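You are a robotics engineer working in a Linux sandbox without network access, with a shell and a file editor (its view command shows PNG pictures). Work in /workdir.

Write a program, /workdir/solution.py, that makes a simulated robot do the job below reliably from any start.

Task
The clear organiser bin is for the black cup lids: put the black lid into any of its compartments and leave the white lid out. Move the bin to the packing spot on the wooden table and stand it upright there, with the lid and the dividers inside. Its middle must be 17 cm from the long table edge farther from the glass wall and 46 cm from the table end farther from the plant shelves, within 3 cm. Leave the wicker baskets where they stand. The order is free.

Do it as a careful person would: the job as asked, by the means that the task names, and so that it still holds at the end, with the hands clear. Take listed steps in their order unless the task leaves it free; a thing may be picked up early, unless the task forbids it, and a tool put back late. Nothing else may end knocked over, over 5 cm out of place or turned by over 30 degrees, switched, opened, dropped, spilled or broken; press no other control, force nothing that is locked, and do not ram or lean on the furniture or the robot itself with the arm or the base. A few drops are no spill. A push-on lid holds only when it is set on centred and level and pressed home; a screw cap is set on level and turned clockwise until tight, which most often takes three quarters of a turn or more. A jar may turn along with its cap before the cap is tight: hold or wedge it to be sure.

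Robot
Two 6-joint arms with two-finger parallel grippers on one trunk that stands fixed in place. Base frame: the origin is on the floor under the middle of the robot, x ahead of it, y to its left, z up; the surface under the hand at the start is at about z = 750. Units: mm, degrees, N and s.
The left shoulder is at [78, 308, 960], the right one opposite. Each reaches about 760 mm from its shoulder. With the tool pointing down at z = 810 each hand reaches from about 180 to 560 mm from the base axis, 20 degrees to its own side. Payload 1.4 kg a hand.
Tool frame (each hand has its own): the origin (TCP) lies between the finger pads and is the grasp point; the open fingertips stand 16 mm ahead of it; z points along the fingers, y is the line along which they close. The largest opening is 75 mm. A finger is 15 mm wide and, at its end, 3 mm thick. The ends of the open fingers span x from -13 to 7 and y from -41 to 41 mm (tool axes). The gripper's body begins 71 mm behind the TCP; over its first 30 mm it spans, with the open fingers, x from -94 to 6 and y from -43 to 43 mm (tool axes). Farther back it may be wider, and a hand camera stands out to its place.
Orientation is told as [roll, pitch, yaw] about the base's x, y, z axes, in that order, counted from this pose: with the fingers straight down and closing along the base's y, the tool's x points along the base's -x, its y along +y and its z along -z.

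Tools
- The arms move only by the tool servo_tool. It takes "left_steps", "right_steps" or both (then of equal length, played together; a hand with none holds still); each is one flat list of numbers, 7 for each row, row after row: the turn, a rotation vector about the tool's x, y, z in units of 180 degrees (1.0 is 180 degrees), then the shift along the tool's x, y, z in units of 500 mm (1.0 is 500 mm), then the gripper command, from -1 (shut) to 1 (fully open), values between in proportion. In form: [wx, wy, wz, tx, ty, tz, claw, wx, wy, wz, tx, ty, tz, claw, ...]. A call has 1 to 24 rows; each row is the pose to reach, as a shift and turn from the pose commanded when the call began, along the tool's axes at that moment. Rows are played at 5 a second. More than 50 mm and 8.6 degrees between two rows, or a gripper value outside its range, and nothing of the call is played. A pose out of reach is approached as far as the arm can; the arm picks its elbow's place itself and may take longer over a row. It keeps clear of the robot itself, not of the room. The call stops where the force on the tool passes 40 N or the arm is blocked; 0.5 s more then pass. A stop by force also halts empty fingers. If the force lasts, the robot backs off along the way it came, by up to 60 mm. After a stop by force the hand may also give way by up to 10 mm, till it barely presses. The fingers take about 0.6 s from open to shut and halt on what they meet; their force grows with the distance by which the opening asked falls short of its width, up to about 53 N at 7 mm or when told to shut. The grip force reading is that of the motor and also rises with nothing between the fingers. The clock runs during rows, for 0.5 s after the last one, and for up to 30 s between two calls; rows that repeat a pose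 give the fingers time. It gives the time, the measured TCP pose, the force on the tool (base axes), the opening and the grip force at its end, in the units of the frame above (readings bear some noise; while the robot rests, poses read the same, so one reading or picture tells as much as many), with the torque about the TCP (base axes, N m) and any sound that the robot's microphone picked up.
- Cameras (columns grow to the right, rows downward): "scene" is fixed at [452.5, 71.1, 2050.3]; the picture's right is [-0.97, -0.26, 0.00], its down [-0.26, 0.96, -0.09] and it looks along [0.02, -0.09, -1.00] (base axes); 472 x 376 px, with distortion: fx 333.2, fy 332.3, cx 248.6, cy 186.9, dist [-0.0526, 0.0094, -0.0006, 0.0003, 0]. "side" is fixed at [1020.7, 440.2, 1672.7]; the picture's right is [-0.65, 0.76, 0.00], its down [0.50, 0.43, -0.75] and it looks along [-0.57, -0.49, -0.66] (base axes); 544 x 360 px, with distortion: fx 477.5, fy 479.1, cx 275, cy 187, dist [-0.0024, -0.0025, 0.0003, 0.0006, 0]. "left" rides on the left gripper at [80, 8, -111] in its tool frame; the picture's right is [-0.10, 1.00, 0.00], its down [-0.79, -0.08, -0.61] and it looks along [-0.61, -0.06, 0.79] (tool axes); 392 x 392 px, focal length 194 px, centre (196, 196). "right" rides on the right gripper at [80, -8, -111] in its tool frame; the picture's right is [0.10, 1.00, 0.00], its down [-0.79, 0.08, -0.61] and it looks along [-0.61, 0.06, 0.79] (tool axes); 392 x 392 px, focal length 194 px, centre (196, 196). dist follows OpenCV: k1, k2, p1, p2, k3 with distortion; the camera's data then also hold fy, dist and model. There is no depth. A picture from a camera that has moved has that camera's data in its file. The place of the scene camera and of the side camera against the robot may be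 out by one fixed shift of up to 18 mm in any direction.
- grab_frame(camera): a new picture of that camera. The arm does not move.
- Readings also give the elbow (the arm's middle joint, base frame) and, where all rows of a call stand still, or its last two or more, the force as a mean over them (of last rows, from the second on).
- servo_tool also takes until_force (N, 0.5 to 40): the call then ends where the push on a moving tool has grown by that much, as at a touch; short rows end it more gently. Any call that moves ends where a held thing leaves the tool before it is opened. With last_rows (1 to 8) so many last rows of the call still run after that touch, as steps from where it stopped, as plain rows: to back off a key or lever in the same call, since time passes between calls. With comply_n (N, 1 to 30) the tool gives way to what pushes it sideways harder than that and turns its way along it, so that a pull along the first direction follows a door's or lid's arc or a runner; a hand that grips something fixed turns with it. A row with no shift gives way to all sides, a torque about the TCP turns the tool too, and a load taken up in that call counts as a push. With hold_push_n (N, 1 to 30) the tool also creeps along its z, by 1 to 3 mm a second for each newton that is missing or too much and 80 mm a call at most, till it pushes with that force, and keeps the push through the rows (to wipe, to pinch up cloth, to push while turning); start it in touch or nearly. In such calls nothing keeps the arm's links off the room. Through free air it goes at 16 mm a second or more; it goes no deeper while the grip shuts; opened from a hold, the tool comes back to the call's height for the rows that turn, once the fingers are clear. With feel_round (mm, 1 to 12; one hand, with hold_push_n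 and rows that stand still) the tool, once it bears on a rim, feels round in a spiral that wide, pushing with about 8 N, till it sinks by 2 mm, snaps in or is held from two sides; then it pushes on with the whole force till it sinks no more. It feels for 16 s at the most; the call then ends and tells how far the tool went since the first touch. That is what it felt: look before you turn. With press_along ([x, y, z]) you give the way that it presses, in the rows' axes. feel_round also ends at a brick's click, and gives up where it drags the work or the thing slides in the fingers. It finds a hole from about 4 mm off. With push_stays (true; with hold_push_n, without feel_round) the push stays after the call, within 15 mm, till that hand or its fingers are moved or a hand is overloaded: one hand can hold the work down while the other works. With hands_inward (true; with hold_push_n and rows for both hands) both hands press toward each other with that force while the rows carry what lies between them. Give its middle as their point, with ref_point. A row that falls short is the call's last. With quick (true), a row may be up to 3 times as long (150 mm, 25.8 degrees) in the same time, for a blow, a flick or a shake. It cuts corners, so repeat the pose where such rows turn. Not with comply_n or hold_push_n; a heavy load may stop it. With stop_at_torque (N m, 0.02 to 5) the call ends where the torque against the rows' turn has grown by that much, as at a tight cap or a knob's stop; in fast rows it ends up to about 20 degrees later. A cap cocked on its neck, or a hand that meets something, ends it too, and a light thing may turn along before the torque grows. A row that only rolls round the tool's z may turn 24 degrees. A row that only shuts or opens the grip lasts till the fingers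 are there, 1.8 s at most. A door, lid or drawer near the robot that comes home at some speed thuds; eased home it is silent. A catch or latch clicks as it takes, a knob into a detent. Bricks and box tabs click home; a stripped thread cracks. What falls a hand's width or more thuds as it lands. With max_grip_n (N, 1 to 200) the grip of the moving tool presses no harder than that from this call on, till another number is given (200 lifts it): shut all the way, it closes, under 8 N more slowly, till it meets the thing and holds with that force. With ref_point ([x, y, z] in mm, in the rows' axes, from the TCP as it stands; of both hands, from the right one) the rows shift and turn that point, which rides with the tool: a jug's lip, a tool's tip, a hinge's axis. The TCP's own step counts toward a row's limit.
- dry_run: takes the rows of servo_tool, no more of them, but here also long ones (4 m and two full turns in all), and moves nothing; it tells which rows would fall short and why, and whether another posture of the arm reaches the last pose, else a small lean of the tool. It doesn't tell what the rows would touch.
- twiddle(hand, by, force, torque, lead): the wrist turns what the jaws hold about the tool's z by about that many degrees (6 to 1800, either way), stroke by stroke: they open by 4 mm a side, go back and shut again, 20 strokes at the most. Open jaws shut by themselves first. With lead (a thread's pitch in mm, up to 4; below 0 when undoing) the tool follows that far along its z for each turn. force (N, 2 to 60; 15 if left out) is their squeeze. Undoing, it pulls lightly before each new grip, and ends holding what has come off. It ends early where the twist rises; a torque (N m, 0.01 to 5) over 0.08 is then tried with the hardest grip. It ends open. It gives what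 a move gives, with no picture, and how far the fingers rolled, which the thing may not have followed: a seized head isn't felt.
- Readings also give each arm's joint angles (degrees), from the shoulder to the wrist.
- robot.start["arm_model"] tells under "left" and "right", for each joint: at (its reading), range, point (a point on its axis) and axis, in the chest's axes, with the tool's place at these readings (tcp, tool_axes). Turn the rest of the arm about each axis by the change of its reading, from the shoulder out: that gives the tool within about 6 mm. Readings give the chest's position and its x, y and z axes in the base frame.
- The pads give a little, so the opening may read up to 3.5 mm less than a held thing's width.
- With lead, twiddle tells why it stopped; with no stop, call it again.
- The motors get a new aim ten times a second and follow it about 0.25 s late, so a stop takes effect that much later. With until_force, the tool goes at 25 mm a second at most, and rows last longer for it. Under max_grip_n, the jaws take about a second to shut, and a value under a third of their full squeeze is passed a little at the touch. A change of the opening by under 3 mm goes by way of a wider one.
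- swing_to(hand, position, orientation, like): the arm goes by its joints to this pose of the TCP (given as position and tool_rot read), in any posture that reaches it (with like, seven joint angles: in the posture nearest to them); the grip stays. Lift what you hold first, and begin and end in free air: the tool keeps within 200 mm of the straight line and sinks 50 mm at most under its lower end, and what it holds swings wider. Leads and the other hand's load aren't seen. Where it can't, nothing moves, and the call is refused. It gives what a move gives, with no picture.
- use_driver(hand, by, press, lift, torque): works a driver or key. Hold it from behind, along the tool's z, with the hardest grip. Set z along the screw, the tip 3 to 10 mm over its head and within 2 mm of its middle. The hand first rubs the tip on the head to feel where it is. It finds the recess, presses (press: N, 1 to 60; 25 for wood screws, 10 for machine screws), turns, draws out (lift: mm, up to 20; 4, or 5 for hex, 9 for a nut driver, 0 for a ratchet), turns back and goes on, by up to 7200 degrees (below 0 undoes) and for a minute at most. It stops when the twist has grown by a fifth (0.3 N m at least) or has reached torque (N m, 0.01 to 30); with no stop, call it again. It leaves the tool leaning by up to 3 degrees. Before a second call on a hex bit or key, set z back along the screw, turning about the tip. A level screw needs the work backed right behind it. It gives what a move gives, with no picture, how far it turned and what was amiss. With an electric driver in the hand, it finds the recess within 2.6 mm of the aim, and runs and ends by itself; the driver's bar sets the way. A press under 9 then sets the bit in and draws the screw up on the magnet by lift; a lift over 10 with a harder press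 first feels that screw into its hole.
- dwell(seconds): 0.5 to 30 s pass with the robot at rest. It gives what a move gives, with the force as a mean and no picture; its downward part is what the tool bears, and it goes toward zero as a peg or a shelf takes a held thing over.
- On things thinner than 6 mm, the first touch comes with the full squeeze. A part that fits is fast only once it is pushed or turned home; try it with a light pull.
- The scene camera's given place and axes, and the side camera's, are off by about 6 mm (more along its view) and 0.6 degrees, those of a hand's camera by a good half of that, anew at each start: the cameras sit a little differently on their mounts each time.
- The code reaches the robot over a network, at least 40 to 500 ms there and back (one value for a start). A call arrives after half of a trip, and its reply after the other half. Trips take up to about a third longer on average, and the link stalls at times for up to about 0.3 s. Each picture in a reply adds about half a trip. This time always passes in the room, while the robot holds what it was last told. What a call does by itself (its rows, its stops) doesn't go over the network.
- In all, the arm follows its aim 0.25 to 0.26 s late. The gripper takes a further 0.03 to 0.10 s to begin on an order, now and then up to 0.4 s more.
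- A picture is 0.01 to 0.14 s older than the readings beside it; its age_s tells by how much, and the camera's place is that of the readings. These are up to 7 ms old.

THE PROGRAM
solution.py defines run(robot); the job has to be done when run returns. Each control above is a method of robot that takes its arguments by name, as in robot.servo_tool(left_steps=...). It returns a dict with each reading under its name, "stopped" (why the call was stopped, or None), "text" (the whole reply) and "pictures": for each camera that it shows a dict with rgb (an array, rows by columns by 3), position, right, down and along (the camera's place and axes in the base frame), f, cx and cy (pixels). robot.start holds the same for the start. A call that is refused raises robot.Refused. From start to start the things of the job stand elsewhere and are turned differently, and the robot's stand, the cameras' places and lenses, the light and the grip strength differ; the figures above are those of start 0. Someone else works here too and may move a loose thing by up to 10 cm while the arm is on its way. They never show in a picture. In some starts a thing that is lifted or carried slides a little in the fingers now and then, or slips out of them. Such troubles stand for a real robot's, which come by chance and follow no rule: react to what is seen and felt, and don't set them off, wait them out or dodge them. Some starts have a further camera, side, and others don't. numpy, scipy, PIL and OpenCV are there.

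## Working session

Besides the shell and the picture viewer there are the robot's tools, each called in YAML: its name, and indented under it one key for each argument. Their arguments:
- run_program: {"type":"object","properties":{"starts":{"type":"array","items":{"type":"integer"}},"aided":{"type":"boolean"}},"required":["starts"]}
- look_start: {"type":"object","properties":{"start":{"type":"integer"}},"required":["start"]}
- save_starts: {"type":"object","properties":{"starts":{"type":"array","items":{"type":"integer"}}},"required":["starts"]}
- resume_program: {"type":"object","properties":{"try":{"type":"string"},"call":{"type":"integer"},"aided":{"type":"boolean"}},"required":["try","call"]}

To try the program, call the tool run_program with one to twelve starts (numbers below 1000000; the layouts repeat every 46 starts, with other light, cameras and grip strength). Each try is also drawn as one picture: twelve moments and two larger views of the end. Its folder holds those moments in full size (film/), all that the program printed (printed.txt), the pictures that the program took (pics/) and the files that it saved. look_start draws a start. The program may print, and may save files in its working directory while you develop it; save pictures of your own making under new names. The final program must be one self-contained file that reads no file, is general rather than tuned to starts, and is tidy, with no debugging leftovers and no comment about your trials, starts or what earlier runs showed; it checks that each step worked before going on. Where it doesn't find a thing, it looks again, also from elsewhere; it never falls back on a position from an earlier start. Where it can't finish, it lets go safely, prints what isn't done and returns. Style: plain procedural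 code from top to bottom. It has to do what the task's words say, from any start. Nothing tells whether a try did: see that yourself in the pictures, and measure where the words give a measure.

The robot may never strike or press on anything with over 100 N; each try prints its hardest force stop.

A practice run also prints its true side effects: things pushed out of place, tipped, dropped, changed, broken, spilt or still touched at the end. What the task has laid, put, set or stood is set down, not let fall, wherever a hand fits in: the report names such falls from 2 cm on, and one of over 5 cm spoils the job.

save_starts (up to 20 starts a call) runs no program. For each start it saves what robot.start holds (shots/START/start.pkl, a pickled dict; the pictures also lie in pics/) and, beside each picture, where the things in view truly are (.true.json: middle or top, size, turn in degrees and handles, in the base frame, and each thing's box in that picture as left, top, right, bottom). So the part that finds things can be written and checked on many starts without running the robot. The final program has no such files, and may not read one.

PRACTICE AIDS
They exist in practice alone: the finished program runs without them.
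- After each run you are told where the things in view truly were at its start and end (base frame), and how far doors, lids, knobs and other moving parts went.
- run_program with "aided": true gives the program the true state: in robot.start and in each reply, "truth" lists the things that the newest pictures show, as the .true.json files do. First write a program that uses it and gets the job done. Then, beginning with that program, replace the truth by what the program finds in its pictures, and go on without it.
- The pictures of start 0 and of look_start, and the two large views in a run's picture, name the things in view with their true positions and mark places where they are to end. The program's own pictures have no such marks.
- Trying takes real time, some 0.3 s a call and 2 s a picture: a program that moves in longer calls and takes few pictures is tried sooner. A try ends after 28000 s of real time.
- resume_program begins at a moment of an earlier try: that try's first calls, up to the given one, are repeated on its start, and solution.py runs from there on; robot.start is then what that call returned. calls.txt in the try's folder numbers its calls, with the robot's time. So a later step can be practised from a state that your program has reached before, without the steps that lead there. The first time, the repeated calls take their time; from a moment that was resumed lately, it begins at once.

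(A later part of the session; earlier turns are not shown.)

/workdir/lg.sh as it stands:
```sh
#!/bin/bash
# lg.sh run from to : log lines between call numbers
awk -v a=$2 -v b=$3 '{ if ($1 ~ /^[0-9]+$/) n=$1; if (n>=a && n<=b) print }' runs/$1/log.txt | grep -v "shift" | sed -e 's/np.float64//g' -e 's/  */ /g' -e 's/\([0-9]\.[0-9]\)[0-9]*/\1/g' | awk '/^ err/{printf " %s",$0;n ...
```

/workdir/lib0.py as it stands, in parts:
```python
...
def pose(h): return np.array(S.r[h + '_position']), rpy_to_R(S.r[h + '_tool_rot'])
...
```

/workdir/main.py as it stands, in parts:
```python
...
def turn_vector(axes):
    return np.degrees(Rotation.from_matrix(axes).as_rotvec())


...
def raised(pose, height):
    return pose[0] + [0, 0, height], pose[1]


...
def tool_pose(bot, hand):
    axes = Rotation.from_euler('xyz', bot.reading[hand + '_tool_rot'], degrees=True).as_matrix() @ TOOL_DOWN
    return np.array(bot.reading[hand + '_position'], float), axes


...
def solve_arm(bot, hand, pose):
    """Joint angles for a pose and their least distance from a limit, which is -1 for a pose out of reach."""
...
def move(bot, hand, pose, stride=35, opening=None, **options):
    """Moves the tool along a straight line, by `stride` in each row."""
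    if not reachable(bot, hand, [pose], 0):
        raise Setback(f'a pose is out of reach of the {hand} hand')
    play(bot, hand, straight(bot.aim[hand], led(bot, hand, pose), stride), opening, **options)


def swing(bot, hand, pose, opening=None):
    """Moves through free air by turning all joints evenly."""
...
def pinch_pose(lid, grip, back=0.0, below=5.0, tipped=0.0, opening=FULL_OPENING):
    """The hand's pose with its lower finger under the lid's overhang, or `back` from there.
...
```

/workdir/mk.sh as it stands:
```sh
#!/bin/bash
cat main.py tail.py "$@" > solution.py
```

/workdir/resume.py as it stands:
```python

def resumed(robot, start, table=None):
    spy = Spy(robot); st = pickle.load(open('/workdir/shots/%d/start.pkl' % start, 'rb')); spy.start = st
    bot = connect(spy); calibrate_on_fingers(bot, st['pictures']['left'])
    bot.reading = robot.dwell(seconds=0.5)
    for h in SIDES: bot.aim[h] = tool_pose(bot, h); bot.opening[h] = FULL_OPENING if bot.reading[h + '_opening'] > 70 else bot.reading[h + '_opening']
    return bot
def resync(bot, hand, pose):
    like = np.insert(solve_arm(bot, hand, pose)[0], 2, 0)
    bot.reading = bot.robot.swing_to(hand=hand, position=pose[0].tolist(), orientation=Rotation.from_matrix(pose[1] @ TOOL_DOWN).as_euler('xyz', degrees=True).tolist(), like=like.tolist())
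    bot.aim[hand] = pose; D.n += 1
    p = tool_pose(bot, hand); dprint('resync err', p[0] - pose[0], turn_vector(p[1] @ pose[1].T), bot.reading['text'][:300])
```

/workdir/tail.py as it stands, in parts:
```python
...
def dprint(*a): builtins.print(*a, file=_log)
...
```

```bash
cd /workdir && head -c 1500 runs/014_start29/calls.txt; echo; ./lg.sh 014_start29 60 115
```

```text
1 1.7 s servo_tool
2 3.5 s servo_tool
3 3.6 s grab_frame
4 8.3 s servo_tool
5 10.2 s servo_tool
6 10.4 s grab_frame
7 13.8 s grab_frame
8 14.2 s grab_frame
9 22.8 s servo_tool
10 23.0 s grab_frame
11 24.7 s servo_tool
12 24.9 s grab_frame
13 26.8 s servo_tool
14 28.7 s servo_tool
15 28.9 s grab_frame
16 34.2 s servo_tool
17 34.4 s grab_frame
18 35.8 s servo_tool
19 36.0 s grab_frame
20 37.3 s servo_tool
21 37.5 s grab_frame
22 38.8 s servo_tool
23 39.7 s servo_tool
24 41.4 s servo_tool
25 42.9 s servo_tool
26 44.7 s servo_tool
27 49.5 s servo_tool
28 49.7 s grab_frame
29 57.1 s servo_tool
30 57.4 s grab_frame
31 59.3 s servo_tool
32 59.5 s grab_frame
33 61.2 s servo_tool
34 66.5 s servo_tool
35 66.7 s grab_frame
36 74.1 s servo_tool
37 74.3 s grab_frame
38 76.3 s servo_tool
39 76.5 s grab_frame
40 78.3 s servo_tool
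41 78.5 s grab_frame
42 80.0 s servo_tool
43 80.2 s grab_frame
44 82.0 s servo_tool
45 82.2 s grab_frame
46 83.9 s servo_tool
47 84.1 s grab_frame
48 85.7 s servo_tool
49 85.9 s grab_frame
50 87.6 s servo_tool
51 87.8 s grab_frame
52 88.8 s servo_tool
53 89.0 s grab_frame
54 90.1 s servo_tool
55 90.3 s grab_frame
56 91.3 s servo_tool
57 91.5 s grab_frame
58 92.6 s servo_tool
59 92.8 s grab_frame
60 93.8 s servo_tool
61 94.0 s grab_frame
62 95.1 s servo_tool
63 95.3 s grab_frame
64 97.2 s servo_tool
65 99.4 s servo_tool
66 99.6 s grab_frame
67 102.8 s servo_tool
68 103.0 s grab_frame
69 104.4 s servo_tool
70 104.6 s grab_frame
71 106.3 s servo_tool
72 106.5 s grab_f

 60 94s move left 1 p [180.2, 593.7, 883.7] F [-2.3, -1.2, 2.5] open 0.0 36.0 q [ -66 -16 156 0 78 -110]   err [3.6 4.5 6.3] [ 1.4 -0.7 -0.5]
 61 fit_lid [156.6 568.4 854.4 2.1 3.3 44. ]
 62 95s move left 1 p [180.2, 593.7, 883.8] F [-1.2, 1.5, 3.3] open 0.0 36.0 q [ -66 -16 156 0 78 -110]   err [3.5 5.2 6.5] [ 1.4 -0.9 -0.5]
 63 fit_lid [156.6 568.4 854.6 2.3 3.4 44. ]
 64 97s move left 5 p [179.5, 593.4, 928.2] F [1.4, 2.8, -1.8] open 0.0 35.4 q [ -67 -23 149 15 78 -110]   err [-0.7 -0.3 -0.6] [-0.1 -0.1 0.2]
 65 99s swing left 5 p [130.5, 492.4, 987.7] F [-3.7, 1.3, -3.7] open 74.7 0.0 q [-49 -43 138 57 101 -79]   err [ 0.8 1.3 -4.4] [-0.3 -0. -0. ]
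 TRUE black [158.0, 557.0, 863.0] yaw -45.0 tilt 0 [853.0, 872.0]
 66 find_lid [143.5 556. 874.6 0. 0. 45. ]
 66 fit_lid [154.7 565.2 852.7 0.2 1.7 45. ]
 66 find_cover_edge ((15.0), (43.9))
 66 choose_grip namespace(azimuth=60, pitch=25, inset=(28.9))
 67 103s swing left 9 p [146.5, 506.4, 942.7] F [3.8, -1.0, 1.5] open 74.7 0.0 q [-23 -17 152 28 154 -21]   err [ 1.2 0.6 -0.8] [-0.3 -0.4 0.1]
 68 fit_lid [152.8 561.8 853.8 0.4 1.3 44. ]
 69 104s move left 4 p [145.1, 504.2, 896.1] F [-0.2, 0.4, 1.8] open 74.7 0.0 q [-23 -7 158 12 154 -20]   err [ 1.9 1.9 21.8] [-0.6 -0.1 -0.1]
 70 fit_lid [154. 560.7 854.6 0.2 1.4 44. ]
 71 106s move left 4 p [137.2, 529.3, 896.9] F [0.9, 0.1, -3.4] open 74.7 0.1 q [-30 -8 161 -4 151 -36]   err [-0.6 0.8 21.3] [-0.4 0.7 0.1]
 TRUE black [157.0, 572.0, 863.0] yaw -48.0 tilt 0 [853.0, 872.0]
 72 fit_lid [150.3 574.8 855.8 0.3 1.7 44. ]
 73 109s move left 8 p [130.5, 556.5, 900.4] F [-0.7, -3.2, 3.3] open 74.7 0.1 q [-38 -6 162 -17 147 -48]   err [-0.3 0.3 23.4] [-0.3 0.3 0.3]
 TRUE black [157.0, 599.0, 864.0] yaw -55.0 tilt 2 [853.0, 875.0]
 TRUE large basket lid [178.0, 675.0, 849.0] yaw -45.0 tilt 0 [845.0, 853.0]
 74 fit_lid [146.1 590.8 860.2 0.6 1.8 44. ]
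Setback: the lid is not where it was
 75 111s move left 6 p [130.3, 557.2, 1022.4] F [-1.9, 1.3, -4.0] open 74.7 0.0 q [-39 -27 142 24 146 -48]   err [-0.2 0.7 22.4] [-0.1 0.1 0. ]
 76 116s swing left 19 p [-88.7, 561.2, 1042.3] F [2.0, -3.6, -4.2] open 74.7 0.0 q [-119 3 86 75 91 0]   err [ 1.4 1.6 22.3] [-0.1 0.5 -0.1]
 TRUE black [156.0, 601.0, 863.0] yaw -56.0 tilt 0 [853.0, 872.0]
 77 fit_bin [371.8 152.9 751.4 -0. 0. 16.8]
 77 find_lid [178.6 599.6 870. 0. 0. 45. ]
 78 124s swing left 21 p [145.5, 528.1, 1032.1] F [-0.4, 1.5, 1.6] open 74.7 0.1 q [-56 -32 123 60 94 -82]   err [ 0.7 1. 23.5] [-0.3 -0.3 0.3]
 79 find_lid [145.1 603.3 870. 0. 0. 45. ]
 79 fit_lid [151.9 610.4 853.5 -0.1 2. 45. ]
 79 find_cover_edge ((45.0), (42.9))
Setback: the left hand cannot reach behind the lid
 80 129s swing left 21 p [-88.3, 559.7, 1041.8] F [2.9, -4.6, -4.1] open 74.7 0.0 q [-120 3 87 75 91 0]   err [ 1.8 0.1 21.8] [-0.1 0.5 -0.2]
 81 fit_bin [371.8 152.9 751.3 -0. 0. 16.8]
 81 find_lid [178.6 599.6 870. 0. 0. 45. ]
 82 137s swing left 21 p [145.7, 528.6, 1032.6] F [0.2, 4.6, 3.9] open 74.7 0.0 q [-56 -32 122 60 94 -82]   err [ 0.9 1.5 24. ] [-0.5 -0.3 0.4]
 83 find_lid [144.8 603. 870. 0. 0. 45. ]
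 83 fit_lid [151.9 610.6 853.5 0. 2. 45. ]
 83 find_cover_edge ((45.0), (43.9))
 84 139s swing left 6 p [172.6, 632.1, 945.8] F [1.3, -2.5, 2.5] open 0.0 41.2 q [ -77 -20 151 -1 65 -112]   err [ 2. 2.9 27.7] [0.1 0. 0.2]
 85 fit_lid [149.5 609. 855.8 0.6 2.2 44. ]
 86 141s move left 5 p [187.4, 646.9, 913.0] F [-1.0, 0.0, 1.6] open 0.0 41.2 q [ -74 -9 153 -14 67 -110]   err [ 0.7 0.9 22.1] [-0.3 -0.4 -0.2]
 87 fit_lid [151. 607.4 856.2 0.8 2.4 44. ]
 88 143s move left 2 p [189.5, 645.3, 898.6] F [-1.1, 0.4, 3.0] open 0.0 40.7 q [ -73 -6 155 -19 68 -110]   err [ 1.8 0.8 23.2] [-0.4 -0. -0.3]
 89 fit_lid [151.8 606.5 856.4 0.8 2.6 44. ]
 90 145s move left 4 p [171.9, 629.3, 896.7] F [1.4, 3.6, -1.1] open 0.0 40.8 q [ -76 -10 159 -18 66 -112]   err [ 0.4 2.1 20.7] [-0.1 0.2 0.1]
 91 fit_lid [150.3 607. 856.6 0.8 2.7 44. ]
 92 147s move left 4 p [154.3, 613.6, 897.8] F [3.0, 5.9, -1.7] open 0.0 40.8 q [ -80 -16 162 -14 63 -115]   err [ 0.8 1.9 21.1] [-0. 0.1 0.1]
 93 fit_lid [146.4 605.2 858.8 0.9 2.8 44. ]
Setback: the lid is not where it was
 94 149s move left 6 p [154.3, 613.0, 1016.4] F [0.1, -2.0, -1.8] open 0.0 41.0 q [ -81 -39 160 -10 61 -113]   err [ 0. -0.6 16.4] [-0.6 0.1 0.1]
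 95 155s swing left 24 p [-85.7, 561.8, 1043.6] F [1.1, -1.0, -1.1] open 74.7 0.2 q [-119 3 86 75 90 0]   err [ 4.4 2.2 23.6] [ 0.4 -0. -0.7]
 96 fit_bin [371.7 152.9 751.4 -0. 0. 16.8]
 96 find_lid [178.6 599.6 870. 0. 0. 45. ]
 97 162s swing left 21 p [146.3, 529.0, 1031.6] F [0.3, 1.8, 0.8] open 74.7 0.1 q [-56 -32 122 60 94 -82]   err [ 1.5 1.9 23. ] [-0.4 -0. 0.2]
 98 find_lid [144.3 602.9 870. 0. 0. 45. ]
 98 fit_lid [151.7 610.3 853.4 0. 2. 45. ]
 98 find_cover_edge ((45.0), (43.9))
 99 165s swing left 6 p [171.7, 632.7, 944.8] F [1.2, 0.1, 3.0] open 0.1 40.6 q [ -77 -19 151 -1 65 -112]   err [ 1.3 3.8 26.8] [ 0. -0.1 0.1]
 100 fit_lid [149.4 608.7 855.8 0.5 2.4 44. ]
101 167s move left 5 p [187.9, 646.7, 914.2] F [-1.3, 0.2, 2.3] open 0.1 40.3 q [ -74 -9 152 -13 67 -110]   err [ 1.2 1. 23.5] [-0.3 -0. -0.3]
 102 fit_lid [151.4 607.3 856.3 0.7 2.6 44. ]
103 169s move left 2 p [190.0, 645.2, 898.1] F [-3.0, 0.6, 4.4] open 0.1 40.4 q [ -73 -6 155 -20 68 -110]   err [ 1.9 0.8 22.8] [-0.1 0.1 0.1]
 104 fit_lid [151.3 606.5 856.5 0.8 2.6 44. ]
105 170s move left 4 p [173.2, 629.2, 897.0] F [2.3, 2.1, -0.8] open 0.1 41.4 q [ -76 -10 159 -18 66 -112]   err [ 1.7 1.6 20.9] [-0.1 0.1 0. ]
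 106 fit_lid [150.4 606.7 855.9 0.8 3. 44. ]
107 172s move left 4 p [155.8, 613.7, 896.7] F [2.0, 3.0, -1.4] open 0.1 40.7 q [ -80 -16 162 -14 64 -115]   err [ 1.5 1.8 20.7] [-0.2 0.1 0.2]
 108 fit_lid None
Setback: the lid is not where it was
109 174s move left 6 p [155.3, 612.3, 1017.0] F [2.6, 0.4, -4.7] open 0.1 40.6 q [ -80 -39 160 -10 62 -113]   err [-0.5 -1.4 17. ] [-0.4 0.2 0.2]
110 180s swing left 24 p [-86.9, 561.4, 1044.0] F [2.7, -4.1, -4.3] open 74.5 0.1 q [-119 3 86 76 90 0]   err [ 3.2 1.8 24. ] [ 0.4 0.1 -0.3]
 111 fit_bin [371.8 152.9 751.4 -0. 0. 16.8]
 111 find_lid [178.6 599.6 870. 0. 0. 45. ]
112 188s swing left 21 p [145.6, 528.6, 1032.5] F [0.5, 2.8, 4.3] open 74.5 0.1 q [-56 -32 122 60 94 -82]   err [ 0.8 1.5 23.9] [-0.5 -0.2 0.4]
 113 find_lid [143.6 603.7 870. 0. 0. 45. ]
 113 fit_lid [151.7 611.1 853.1 0.1 1.7 45. ]
 113 find_cover_edge ((45.0), (42.9))
Setback: the left hand cannot reach behind the lid
Not done.
```

```bash
cd /workdir && cat > e1.py <<'EOF'

def rows_for(bot, hand, poses):
    position, axes = bot.aim[hand]
    return [float(v) for pose in poses for v in (*turn_vector(axes.T @ pose[1]) / 180, *(pose[0] - position) @ axes / 500, 1)]
def run(robot):
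    bot = resumed(robot, 29)
    resync(bot, 'left', tool_pose(bot, 'left'))
    lid = np.array([154.7, 565.2, 852.7, 0.2, 1.7, 44.])
    for azimuth, pitch in [(0, 25), (0, 35), (0, 40), (0, 45), (0, 50), (15, 35), (15, 45), (30, 35), (30, 45), (45, 25), (45, 35), (60, 25), (60, 35), (75, 25)]:
        grip = SimpleNamespace(azimuth=azimuth, pitch=pitch, inset=17 + 7 + 8 * np.sin(np.radians(azimuth)))
        poses = [raised(pinch_pose(lid, grip, 42), 70), pinch_pose(lid, grip, 42), pinch_pose(lid, grip, 30), pinch_pose(lid, grip), pinch_pose(lid, grip, 0, 0, pitch - 2, 28)]
        r = robot.dry_run(left_steps=rows_for(bot, 'left', poses))
        dprint(azimuth, pitch, [round(solve_arm(bot, 'left', p)[1]) for p in poses], {k: v for k, v in r.items() if k != 'pictures'})
    grip = SimpleNamespace(azimuth=60, pitch=25, inset=29)
    swing(bot, 'left', raised(pinch_pose(lid, grip, 42), 70))
    dprint(bot.reading['text'])
    move(bot, 'left', pinch_pose(lid, grip, 42), 20)
    dprint(bot.reading['text'])
    dprint({k: v for k, v in bot.reading.items() if k != 'pictures'})
EOF
./mk.sh resume.py e1.py
```

```text
(no output)
```

resume_program:
  try: "014_start29"
  call: 66
  aided: true

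```text
start 29: the program ran to its end; ended at 109 s after 18 calls; force stops 0; side effects: none; picture: runs/015_start29/film.png
truly, at the start (base frame, mm): cup lid middle [177.0, 559.0, 863.0], turned -45.0 degrees; clear organiser bin middle [571.0, 29.0, 838.0], turned -45.0 degrees; wooden table top [368.0, 509.0, 750.0], turned -45.0 degrees; short divider middle [527.0, 70.0, 818.0], turned 45.0 degrees; long divider middle [567.0, 25.0, 818.0], turned -45.0 degrees; short divider middle [612.0, -15.0, 818.0], turned 45.0 degrees; large basket lid middle [177.0, 672.0, 849.0], turned -45.0 degrees; cup lid middle [25.0, 498.0, 759.0], turned -45.0 degrees; large lidded basket middle [177.0, 672.0, 797.0], turned -45.0 degrees
truly, at the end (base frame, mm): cup lid middle [158.0, 557.0, 863.0], turned -48.0 degrees; clear organiser bin middle [346.0, 152.0, 838.0], turned -73.0 degrees; wooden table top [368.0, 509.0, 750.0], turned -45.0 degrees; large basket lid middle [177.0, 672.0, 849.0], turned -45.0 degrees; cup lid middle [25.0, 498.0, 759.0], turned -45.0 degrees; large lidded basket middle [177.0, 672.0, 797.0], turned -45.0 degrees; short divider middle [327.0, 209.0, 818.0], turned 17.0 degrees; long divider middle [342.0, 150.0, 818.0], turned -73.0 degrees
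```

```bash
cd /workdir && cat runs/015_start29/log.txt | cut -c1-900
```

```text
      TRUE black [158.0, 557.0, 863.0] yaw -48.0 tilt 0 [853.0, 872.0]
      TRUE clear organiser bin [346.0, 152.0, 838.0] yaw -73.0 tilt 0 [750.0, 926.0]
      TRUE large basket lid [177.0, 672.0, 849.0] yaw -45.0 tilt 0 [845.0, 853.0]
      TRUE large lidded basket [177.0, 672.0, 797.0] yaw -45.0 tilt 0 [750.0, 845.0]
    shift [ 4.1 -0.6 -0.5] 0.98
resync err [-0.1  0.  -0.1] [0. 0. 0.] time: 100.9
left_position: [130.3, 493.2, 986.8]
left_tool_rot: [30.2, 3.9, -26.0]
left_wrist_force: [-0.9, -0.3, 0.6]
left_wrist_torque: [0.0, -0.01, -0.03]
left_opening: 74.9
left_grasp_force: 0.0
left_joint angles: [-49.1, -42.9, 0.0, 137.8, 56.4, 100.7, -78.9]
left_elbow: [-46.0, 181.1, 1154.0]

0 25 [-1, -1, -1, -1, -1] {'stopped': None, 'text': 'left hand would fall short: row 1, 2, 3, 4, 5 (row 1: joint 6 at its end (1 is at the shoulder); short by 12.0 mm and 8.0 degrees; no clear posture reaches the last pose from here; it does with the tool turned by [-10.0, 11.0, 0.0] degrees about the base axes)', 'left hand would fall short': 'row 1, 2, 3, 4, 5 (row 1: joint 6 at its end (1 is at the shoulder); short by 12.0 mm and 8.0 degrees; no clear posture reaches the last pose from here; it does with the tool turned by [-10.0, 11.0, 0.0] degrees about the base axes)', 'truth': [{'name': 'cup lid', 'centre': [158.0, 557.0, 863.0], 'size': [94.0, 93.0, 19.0], 'yaw': -48.0, 'tilt': 0, 'foot_top_z': [853.0, 872.0]}, {'name': 'clear organiser bin', 'centre': [346.0, 152.0, 838.0], 'size': [395.0, 250.0, 176.0], 'yaw': -73.0, 'tilt': 0, 'foot_top_z': [750.0, 926.0], 'handles': [[296.0, 
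0 35 [-1, -1, -1, -1, 5] {'stopped': None, 'text': 'left hand would fall short: row 1, 2, 3, 4 (row 1: joint 6 at its end (1 is at the shoulder); short by 10.0 mm and 6.0 degrees; another posture of the arm reaches the last pose)', 'left hand would fall short': 'row 1, 2, 3, 4 (row 1: joint 6 at its end (1 is at the shoulder); short by 10.0 mm and 6.0 degrees; another posture of the arm reaches the last pose)', 'truth': [{'name': 'cup lid', 'centre': [158.0, 557.0, 863.0], 'size': [94.0, 93.0, 19.0], 'yaw': -48.0, 'tilt': 0, 'foot_top_z': [853.0, 872.0]}, {'name': 'clear organiser bin', 'centre': [346.0, 152.0, 838.0], 'size': [395.0, 250.0, 176.0], 'yaw': -73.0, 'tilt': 0, 'foot_top_z': [750.0, 926.0], 'handles': [[296.0, 342.0, 910.0], [410.0, -34.0, 910.0]]}, {'name': 'wooden table', 'top': [368.0, 509.0, 750.0], 'size': [1360.0, 800.0], 'yaw': -45.0}, {'name': 'large basket lid', 'ce
0 40 [-1, -1, -1, 3, 5] {'stopped': None, 'text': 'left hand would fall short: row 1, 2, 3, 4 (row 1: joint 6 at its end (1 is at the shoulder); short by 9.0 mm and 4.0 degrees; another posture of the arm reaches the last pose)', 'left hand would fall short': 'row 1, 2, 3, 4 (row 1: joint 6 at its end (1 is at the shoulder); short by 9.0 mm and 4.0 degrees; another posture of the arm reaches the last pose)', 'truth': [{'name': 'cup lid', 'centre': [158.0, 557.0, 863.0], 'size': [94.0, 93.0, 19.0], 'yaw': -48.0, 'tilt': 0, 'foot_top_z': [853.0, 872.0]}, {'name': 'clear organiser bin', 'centre': [346.0, 152.0, 838.0], 'size': [395.0, 250.0, 176.0], 'yaw': -73.0, 'tilt': 0, 'foot_top_z': [750.0, 926.0], 'handles': [[296.0, 342.0, 910.0], [410.0, -34.0, 910.0]]}, {'name': 'wooden table', 'top': [368.0, 509.0, 750.0], 'size': [1360.0, 800.0], 'yaw': -45.0}, {'name': 'large basket lid', 'centr
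0 45 [-1, -1, -1, 4, 6] {'stopped': None, 'text': 'left hand would fall short: row 1, 2, 3 (row 1: joint 6 at its end (1 is at the shoulder); short by 7.0 mm and 3.0 degrees; another posture of the arm reaches the last pose)', 'left hand would fall short': 'row 1, 2, 3 (row 1: joint 6 at its end (1 is at the shoulder); short by 7.0 mm and 3.0 degrees; another posture of the arm reaches the last pose)', 'truth': [{'name': 'cup lid', 'centre': [158.0, 557.0, 863.0], 'size': [94.0, 93.0, 19.0], 'yaw': -48.0, 'tilt': 0, 'foot_top_z': [853.0, 872.0]}, {'name': 'clear organiser bin', 'centre': [346.0, 152.0, 838.0], 'size': [395.0, 250.0, 176.0], 'yaw': -73.0, 'tilt': 0, 'foot_top_z': [750.0, 926.0], 'handles': [[296.0, 342.0, 910.0], [410.0, -34.0, 910.0]]}, {'name': 'wooden table', 'top': [368.0, 509.0, 750.0], 'size': [1360.0, 800.0], 'yaw': -45.0}, {'name': 'large basket lid', 'centre': [1
0 50 [-1, -1, -1, 4, 7] {'stopped': None, 'text': 'left hand would fall short: row 1, 2, 3 (row 1: joint 6 at its end (1 is at the shoulder); short by 5.0 mm and 2.0 degrees; another posture of the arm reaches the last pose)', 'left hand would fall short': 'row 1, 2, 3 (row 1: joint 6 at its end (1 is at the shoulder); short by 5.0 mm and 2.0 degrees; another posture of the arm reaches the last pose)', 'truth': [{'name': 'cup lid', 'centre': [158.0, 557.0, 863.0], 'size': [94.0, 93.0, 19.0], 'yaw': -48.0, 'tilt': 0, 'foot_top_z': [853.0, 872.0]}, {'name': 'clear organiser bin', 'centre': [346.0, 152.0, 838.0], 'size': [395.0, 250.0, 176.0], 'yaw': -73.0, 'tilt': 0, 'foot_top_z': [750.0, 926.0], 'handles': [[296.0, 342.0, 910.0], [410.0, -34.0, 910.0]]}, {'name': 'wooden table', 'top': [368.0, 509.0, 750.0], 'size': [1360.0, 800.0], 'yaw': -45.0}, {'name': 'large basket lid', 'centre': [1
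15 35 [9, -1, -1, -1, 3] {'stopped': None, 'text': "left hand would fall short: row 2, 3, 4 (row 2: the arm would meet the robot's body; short by 39.0 mm and 0.0 degrees; another posture of the arm reaches the last pose)", 'left hand would fall short': "row 2, 3, 4 (row 2: the arm would meet the robot's body; short by 39.0 mm and 0.0 degrees; another posture of the arm reaches the last pose)", 'truth': [{'name': 'cup lid', 'centre': [158.0, 557.0, 863.0], 'size': [94.0, 93.0, 19.0], 'yaw': -48.0, 'tilt': 0, 'foot_top_z': [853.0, 872.0]}, {'name': 'clear organiser bin', 'centre': [346.0, 152.0, 838.0], 'size': [395.0, 250.0, 176.0], 'yaw': -73.0, 'tilt': 0, 'foot_top_z': [750.0, 926.0], 'handles': [[296.0, 342.0, 910.0], [410.0, -34.0, 910.0]]}, {'name': 'wooden table', 'top': [368.0, 509.0, 750.0], 'size': [1360.0, 800.0], 'yaw': -45.0}, {'name': 'large basket lid', 'centre': [177.0, 672
15 45 [15, -1, 1, 5, 16] {'stopped': None, 'text': "left hand would fall short: row 2, 3, 4 (row 2: the arm would meet the robot's body; short by 7.0 mm and 0.0 degrees; another posture of the arm reaches the last pose)", 'left hand would fall short': "row 2, 3, 4 (row 2: the arm would meet the robot's body; short by 7.0 mm and 0.0 degrees; another posture of the arm reaches the last pose)", 'truth': [{'name': 'cup lid', 'centre': [158.0, 557.0, 863.0], 'size': [94.0, 93.0, 19.0], 'yaw': -48.0, 'tilt': 0, 'foot_top_z': [853.0, 872.0]}, {'name': 'clear organiser bin', 'centre': [346.0, 152.0, 838.0], 'size': [395.0, 250.0, 176.0], 'yaw': -73.0, 'tilt': 0, 'foot_top_z': [750.0, 926.0], 'handles': [[296.0, 342.0, 910.0], [410.0, -34.0, 910.0]]}, {'name': 'wooden table', 'top': [368.0, 509.0, 750.0], 'size': [1360.0, 800.0], 'yaw': -45.0}, {'name': 'large basket lid', 'centre': [177.0, 672.0
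30 35 [10, -1, -1, -1, 5] {'stopped': None, 'text': 'left hand would fall short: row 2, 3, 4 (row 2: joint 3 at its end (1 is at the shoulder); short by 25.0 mm and 0.0 degrees; another posture of the arm reaches the last pose)', 'left hand would fall short': 'row 2, 3, 4 (row 2: joint 3 at its end (1 is at the shoulder); short by 25.0 mm and 0.0 degrees; another posture of the arm reaches the last pose)', 'truth': [{'name': 'cup lid', 'centre': [158.0, 557.0, 863.0], 'size': [94.0, 93.0, 19.0], 'yaw': -48.0, 'tilt': 0, 'foot_top_z': [853.0, 872.0]}, {'name': 'clear organiser bin', 'centre': [346.0, 152.0, 838.0], 'size': [395.0, 250.0, 176.0], 'yaw': -73.0, 'tilt': 0, 'foot_top_z': [750.0, 926.0], 'handles': [[296.0, 342.0, 910.0], [410.0, -34.0, 910.0]]}, {'name': 'wooden table', 'top': [368.0, 509.0, 750.0], 'size': [1360.0, 800.0], 'yaw': -45.0}, {'name': 'large basket lid', 'centre'
30 45 [16, 2, 3, 8, 18] {'stopped': None, 'text': "left hand would fall short: row 2, 3 (row 2: the arm would meet the robot's body; short by 6.0 mm and 0.0 degrees; another posture of the arm reaches the last pose)", 'left hand would fall short': "row 2, 3 (row 2: the arm would meet the robot's body; short by 6.0 mm and 0.0 degrees; another posture of the arm reaches the last pose)", 'truth': [{'name': 'cup lid', 'centre': [158.0, 557.0, 863.0], 'size': [94.0, 93.0, 19.0], 'yaw': -48.0, 'tilt': 0, 'foot_top_z': [853.0, 872.0]}, {'name': 'clear organiser bin', 'centre': [346.0, 152.0, 838.0], 'size': [395.0, 250.0, 176.0], 'yaw': -73.0, 'tilt': 0, 'foot_top_z': [750.0, 926.0], 'handles': [[296.0, 342.0, 910.0], [410.0, -34.0, 910.0]]}, {'name': 'wooden table', 'top': [368.0, 509.0, 750.0], 'size': [1360.0, 800.0], 'yaw': -45.0}, {'name': 'large basket lid', 'centre': [177.0, 672.0, 849.0
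45 25 [9, -1, -1, -1, 1] {'stopped': None, 'text': "left hand would fall short: row 2, 3, 4 (row 2: the arm would meet the robot's body; short by 18.0 mm and 0.0 degrees; another posture of the arm reaches the last pose)", 'left hand would fall short': "row 2, 3, 4 (row 2: the arm would meet the robot's body; short by 18.0 mm and 0.0 degrees; another posture of the arm reaches the last pose)", 'truth': [{'name': 'cup lid', 'centre': [158.0, 557.0, 863.0], 'size': [94.0, 93.0, 19.0], 'yaw': -48.0, 'tilt': 0, 'foot_top_z': [853.0, 872.0]}, {'name': 'clear organiser bin', 'centre': [346.0, 152.0, 838.0], 'size': [395.0, 250.0, 176.0], 'yaw': -73.0, 'tilt': 0, 'foot_top_z': [750.0, 926.0], 'handles': [[296.0, 342.0, 910.0], [410.0, -34.0, 910.0]]}, {'name': 'wooden table', 'top': [368.0, 509.0, 750.0], 'size': [1360.0, 800.0], 'yaw': -45.0}, {'name': 'large basket lid', 'centre': [177.0, 672
45 35 [15, 3, 3, 6, 11] {'stopped': None, 'text': "left hand would fall short: row 2, 3 (row 2: the arm would meet the robot's body; short by 12.0 mm and 0.0 degrees; another posture of the arm reaches the last pose)", 'left hand would fall short': "row 2, 3 (row 2: the arm would meet the robot's body; short by 12.0 mm and 0.0 degrees; another posture of the arm reaches the last pose)", 'truth': [{'name': 'cup lid', 'centre': [158.0, 557.0, 863.0], 'size': [94.0, 93.0, 19.0], 'yaw': -48.0, 'tilt': 0, 'foot_top_z': [853.0, 872.0]}, {'name': 'clear organiser bin', 'centre': [346.0, 152.0, 838.0], 'size': [395.0, 250.0, 176.0], 'yaw': -73.0, 'tilt': 0, 'foot_top_z': [750.0, 926.0], 'handles': [[296.0, 342.0, 910.0], [410.0, -34.0, 910.0]]}, {'name': 'wooden table', 'top': [368.0, 509.0, 750.0], 'size': [1360.0, 800.0], 'yaw': -45.0}, {'name': 'large basket lid', 'centre': [177.0, 672.0, 849
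60 25 [23, 14, 13, 10, 12] {'stopped': None, 'text': "left hand would fall short: row 2, 3, 4 (row 2: the arm would meet the robot's body; short by 22.0 mm and 0.0 degrees; another posture of the arm reaches the last pose)", 'left hand would fall short': "row 2, 3, 4 (row 2: the arm would meet the robot's body; short by 22.0 mm and 0.0 degrees; another posture of the arm reaches the last pose)", 'truth': [{'name': 'cup lid', 'centre': [158.0, 557.0, 863.0], 'size': [94.0, 93.0, 19.0], 'yaw': -48.0, 'tilt': 0, 'foot_top_z': [853.0, 872.0]}, {'name': 'clear organiser bin', 'centre': [346.0, 152.0, 838.0], 'size': [395.0, 250.0, 176.0], 'yaw': -73.0, 'tilt': 0, 'foot_top_z': [750.0, 926.0], 'handles': [[296.0, 342.0, 910.0], [410.0, -34.0, 910.0]]}, {'name': 'wooden table', 'top': [368.0, 509.0, 750.0], 'size': [1360.0, 800.0], 'yaw': -45.0}, {'name': 'large basket lid', 'centre': [177.0, 6
60 35 [26, 16, 15, 15, 20] {'stopped': None, 'text': "left hand would fall short: row 2, 3 (row 2: the arm would meet the robot's body; short by 16.0 mm and 0.0 degrees; another posture of the arm reaches the last pose)", 'left hand would fall short': "row 2, 3 (row 2: the arm would meet the robot's body; short by 16.0 mm and 0.0 degrees; another posture of the arm reaches the last pose)", 'truth': [{'name': 'cup lid', 'centre': [158.0, 557.0, 863.0], 'size': [94.0, 93.0, 19.0], 'yaw': -48.0, 'tilt': 0, 'foot_top_z': [853.0, 872.0]}, {'name': 'clear organiser bin', 'centre': [346.0, 152.0, 838.0], 'size': [395.0, 250.0, 176.0], 'yaw': -73.0, 'tilt': 0, 'foot_top_z': [750.0, 926.0], 'handles': [[296.0, 342.0, 910.0], [410.0, -34.0, 910.0]]}, {'name': 'wooden table', 'top': [368.0, 509.0, 750.0], 'size': [1360.0, 800.0], 'yaw': -45.0}, {'name': 'large basket lid', 'centre': [177.0, 672.0,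 
75 25 [22, 22, 22, 23, 23] {'stopped': None, 'text': 'every row is in reach', 'every row is in reach': '', 'truth': [{'name': 'cup lid', 'centre': [158.0, 557.0, 863.0], 'size': [94.0, 93.0, 19.0], 'yaw': -48.0, 'tilt': 0, 'foot_top_z': [853.0, 872.0]}, {'name': 'clear organiser bin', 'centre': [346.0, 152.0, 838.0], 'size': [395.0, 250.0, 176.0], 'yaw': -73.0, 'tilt': 0, 'foot_top_z': [750.0, 926.0], 'handles': [[296.0, 342.0, 910.0], [410.0, -34.0, 910.0]]}, {'name': 'wooden table', 'top': [368.0, 509.0, 750.0], 'size': [1360.0, 800.0], 'yaw': -45.0}, {'name': 'large basket lid', 'centre': [177.0, 672.0, 849.0], 'size': [300.0, 220.0, 8.0], 'yaw': -45.0, 'tilt': 0, 'foot_top_z': [845.0, 853.0]}, {'name': 'cup lid', 'centre': [25.0, 498.0, 759.0], 'size': [94.0, 93.0, 19.0], 'yaw': -45.0, 'tilt': 0, 'foot_top_z': [750.0, 769.0]}, {'name': 'large lidded basket', 'centre': [177.0, 672.0, 
  2 108s swing left 10 p [146.0, 506.0, 942.8] F [3.5, -1.0, 0.8] open 74.9 0.0 q [-23 -17 152  28 154 -21]  
        err [ 0.7  0.2 -0.7] [-0.5 -0.4 -0.1]
time: 107.8
left_position: [146.0, 506.0, 942.8]
left_tool_rot: [65.0, 1.3, 13.9]
left_wrist_force: [3.5, -1.0, 0.8]
left_wrist_torque: [-0.12, -0.05, 0.0]
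left_opening: 74.9
left_grasp_force: 0.0
left_joint angles: [-23.0, -17.2, 0.0, 151.9, 27.8, 153.7, -20.9]
left_elbow: [6.0, 278.6, 1211.3]
right_position: [319.7, -448.4, 1019.9]
right_tool_rot: [-0.1, -14.6, -29.8]
right_wrist_force: [1.3, -0.6, 1.1]
right_wrist_torque: [-0.06, 0.0, 0.02]
right_opening: 75.1
right_grasp_force: 0.0
right_joint angles: [-29.6, 2.6, 0.0, 92.1, 70.7, 90.2, 0.2]
right_elbow: [89.1, -316.1, 1226.4]
left joints allow a turn about the tool's z of: [100.0, -160.0]
chest position: [-0.0, -0.1, 960.1]
chest axes: [[1.0, 0.0, 0.0], [0.0, 1.0, 0.0], [0.0, 0.0, 1.0]]
  3 109s move left 4 p [146.8, 506.0, 895.4] F [-3.0, 0.1, 2.3] open 74.9 0.1 q [-23  -6 158  11 154 -21]  
        err [ 1.5  0.2 21.9] [-0.3 -0.3  0. ]
time: 109.1
left_position: [146.8, 506.0, 895.4]
left_tool_rot: [65.2, 1.4, 14.0]
left_wrist_force: [-3.0, 0.1, 2.3]
left_wrist_torque: [-0.13, -0.01, -0.02]
left_opening: 74.9
left_grasp_force: 0.1
left_joint angles: [-22.9, -6.3, 0.0, 158.1, 10.8, 153.9, -20.7]
left_elbow: [52.7, 297.7, 1222.2]
left hand out of reach, approached as far as the arm can: row 3 (row 3: the arm would meet the robot's body; short by 6.0 mm and 0.0 degrees)
right_position: [319.7, -448.3, 1019.9]
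right_tool_rot: [-0.1, -14.6, -29.8]
right_wrist_force: [1.4, -0.2, 0.5]
right_wrist_torque: [-0.02, 0.04, 0.0]
right_opening: 75.1
right_grasp_force: 0.1
right_joint angles: [-29.6, 2.6, 0.0, 92.1, 70.7, 90.2, 0.2]
right_elbow: [89.1, -316.1, 1226.4]
left joints allow a turn about the tool's z of: [10.0, -60.0]
chest position: [-0.0, -0.1, 960.1]
chest axes: [[1.0, 0.0, 0.0], [0.0, 1.0, 0.0], [0.0, 0.0, 1.0]]
{'stopped': None, 'text': "time: 109.1\nleft_position: [146.8, 506.0, 895.4]\nleft_tool_rot: [65.2, 1.4, 14.0]\nleft_wrist_force: [-3.0, 0.1, 2.3]\nleft_wrist_torque: [-0.13, -0.01, -0.02]\nleft_opening: 74.9\nleft_grasp_force: 0.1\nleft_joint angles: [-22.9, -6.3, 0.0, 158.1, 10.8, 153.9, -20.7]\nleft_elbow: [52.7, 297.7, 1222.2]\nleft hand out of reach, approached as far as the arm can: row 3 (row 3: the arm would meet the robot's body; short by 6.0 mm and 0.0 degrees)\nright_position: [319.7, -448.3, 1019.9]\nright_tool_rot: [-0.1, -14.6, -29.8]\nright_wrist_force: [1.4, -0.2, 0.5]\nright_wrist_torque: [-0.02, 0.04, 0.0]\nright_opening: 75.1\nright_grasp_force: 0.1\nright_joint angles: [-29.6, 2.6, 0.0, 92.1, 70.7, 90.2, 0.2]\nright_elbow: [89.1, -316.1, 1226.4]\nleft joints allow a turn about the tool's z of: [10.0, -60.0]\nchest position: [-0.0, -0.1, 960.1]\nchest axes: [[1.0, 0.0,
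```

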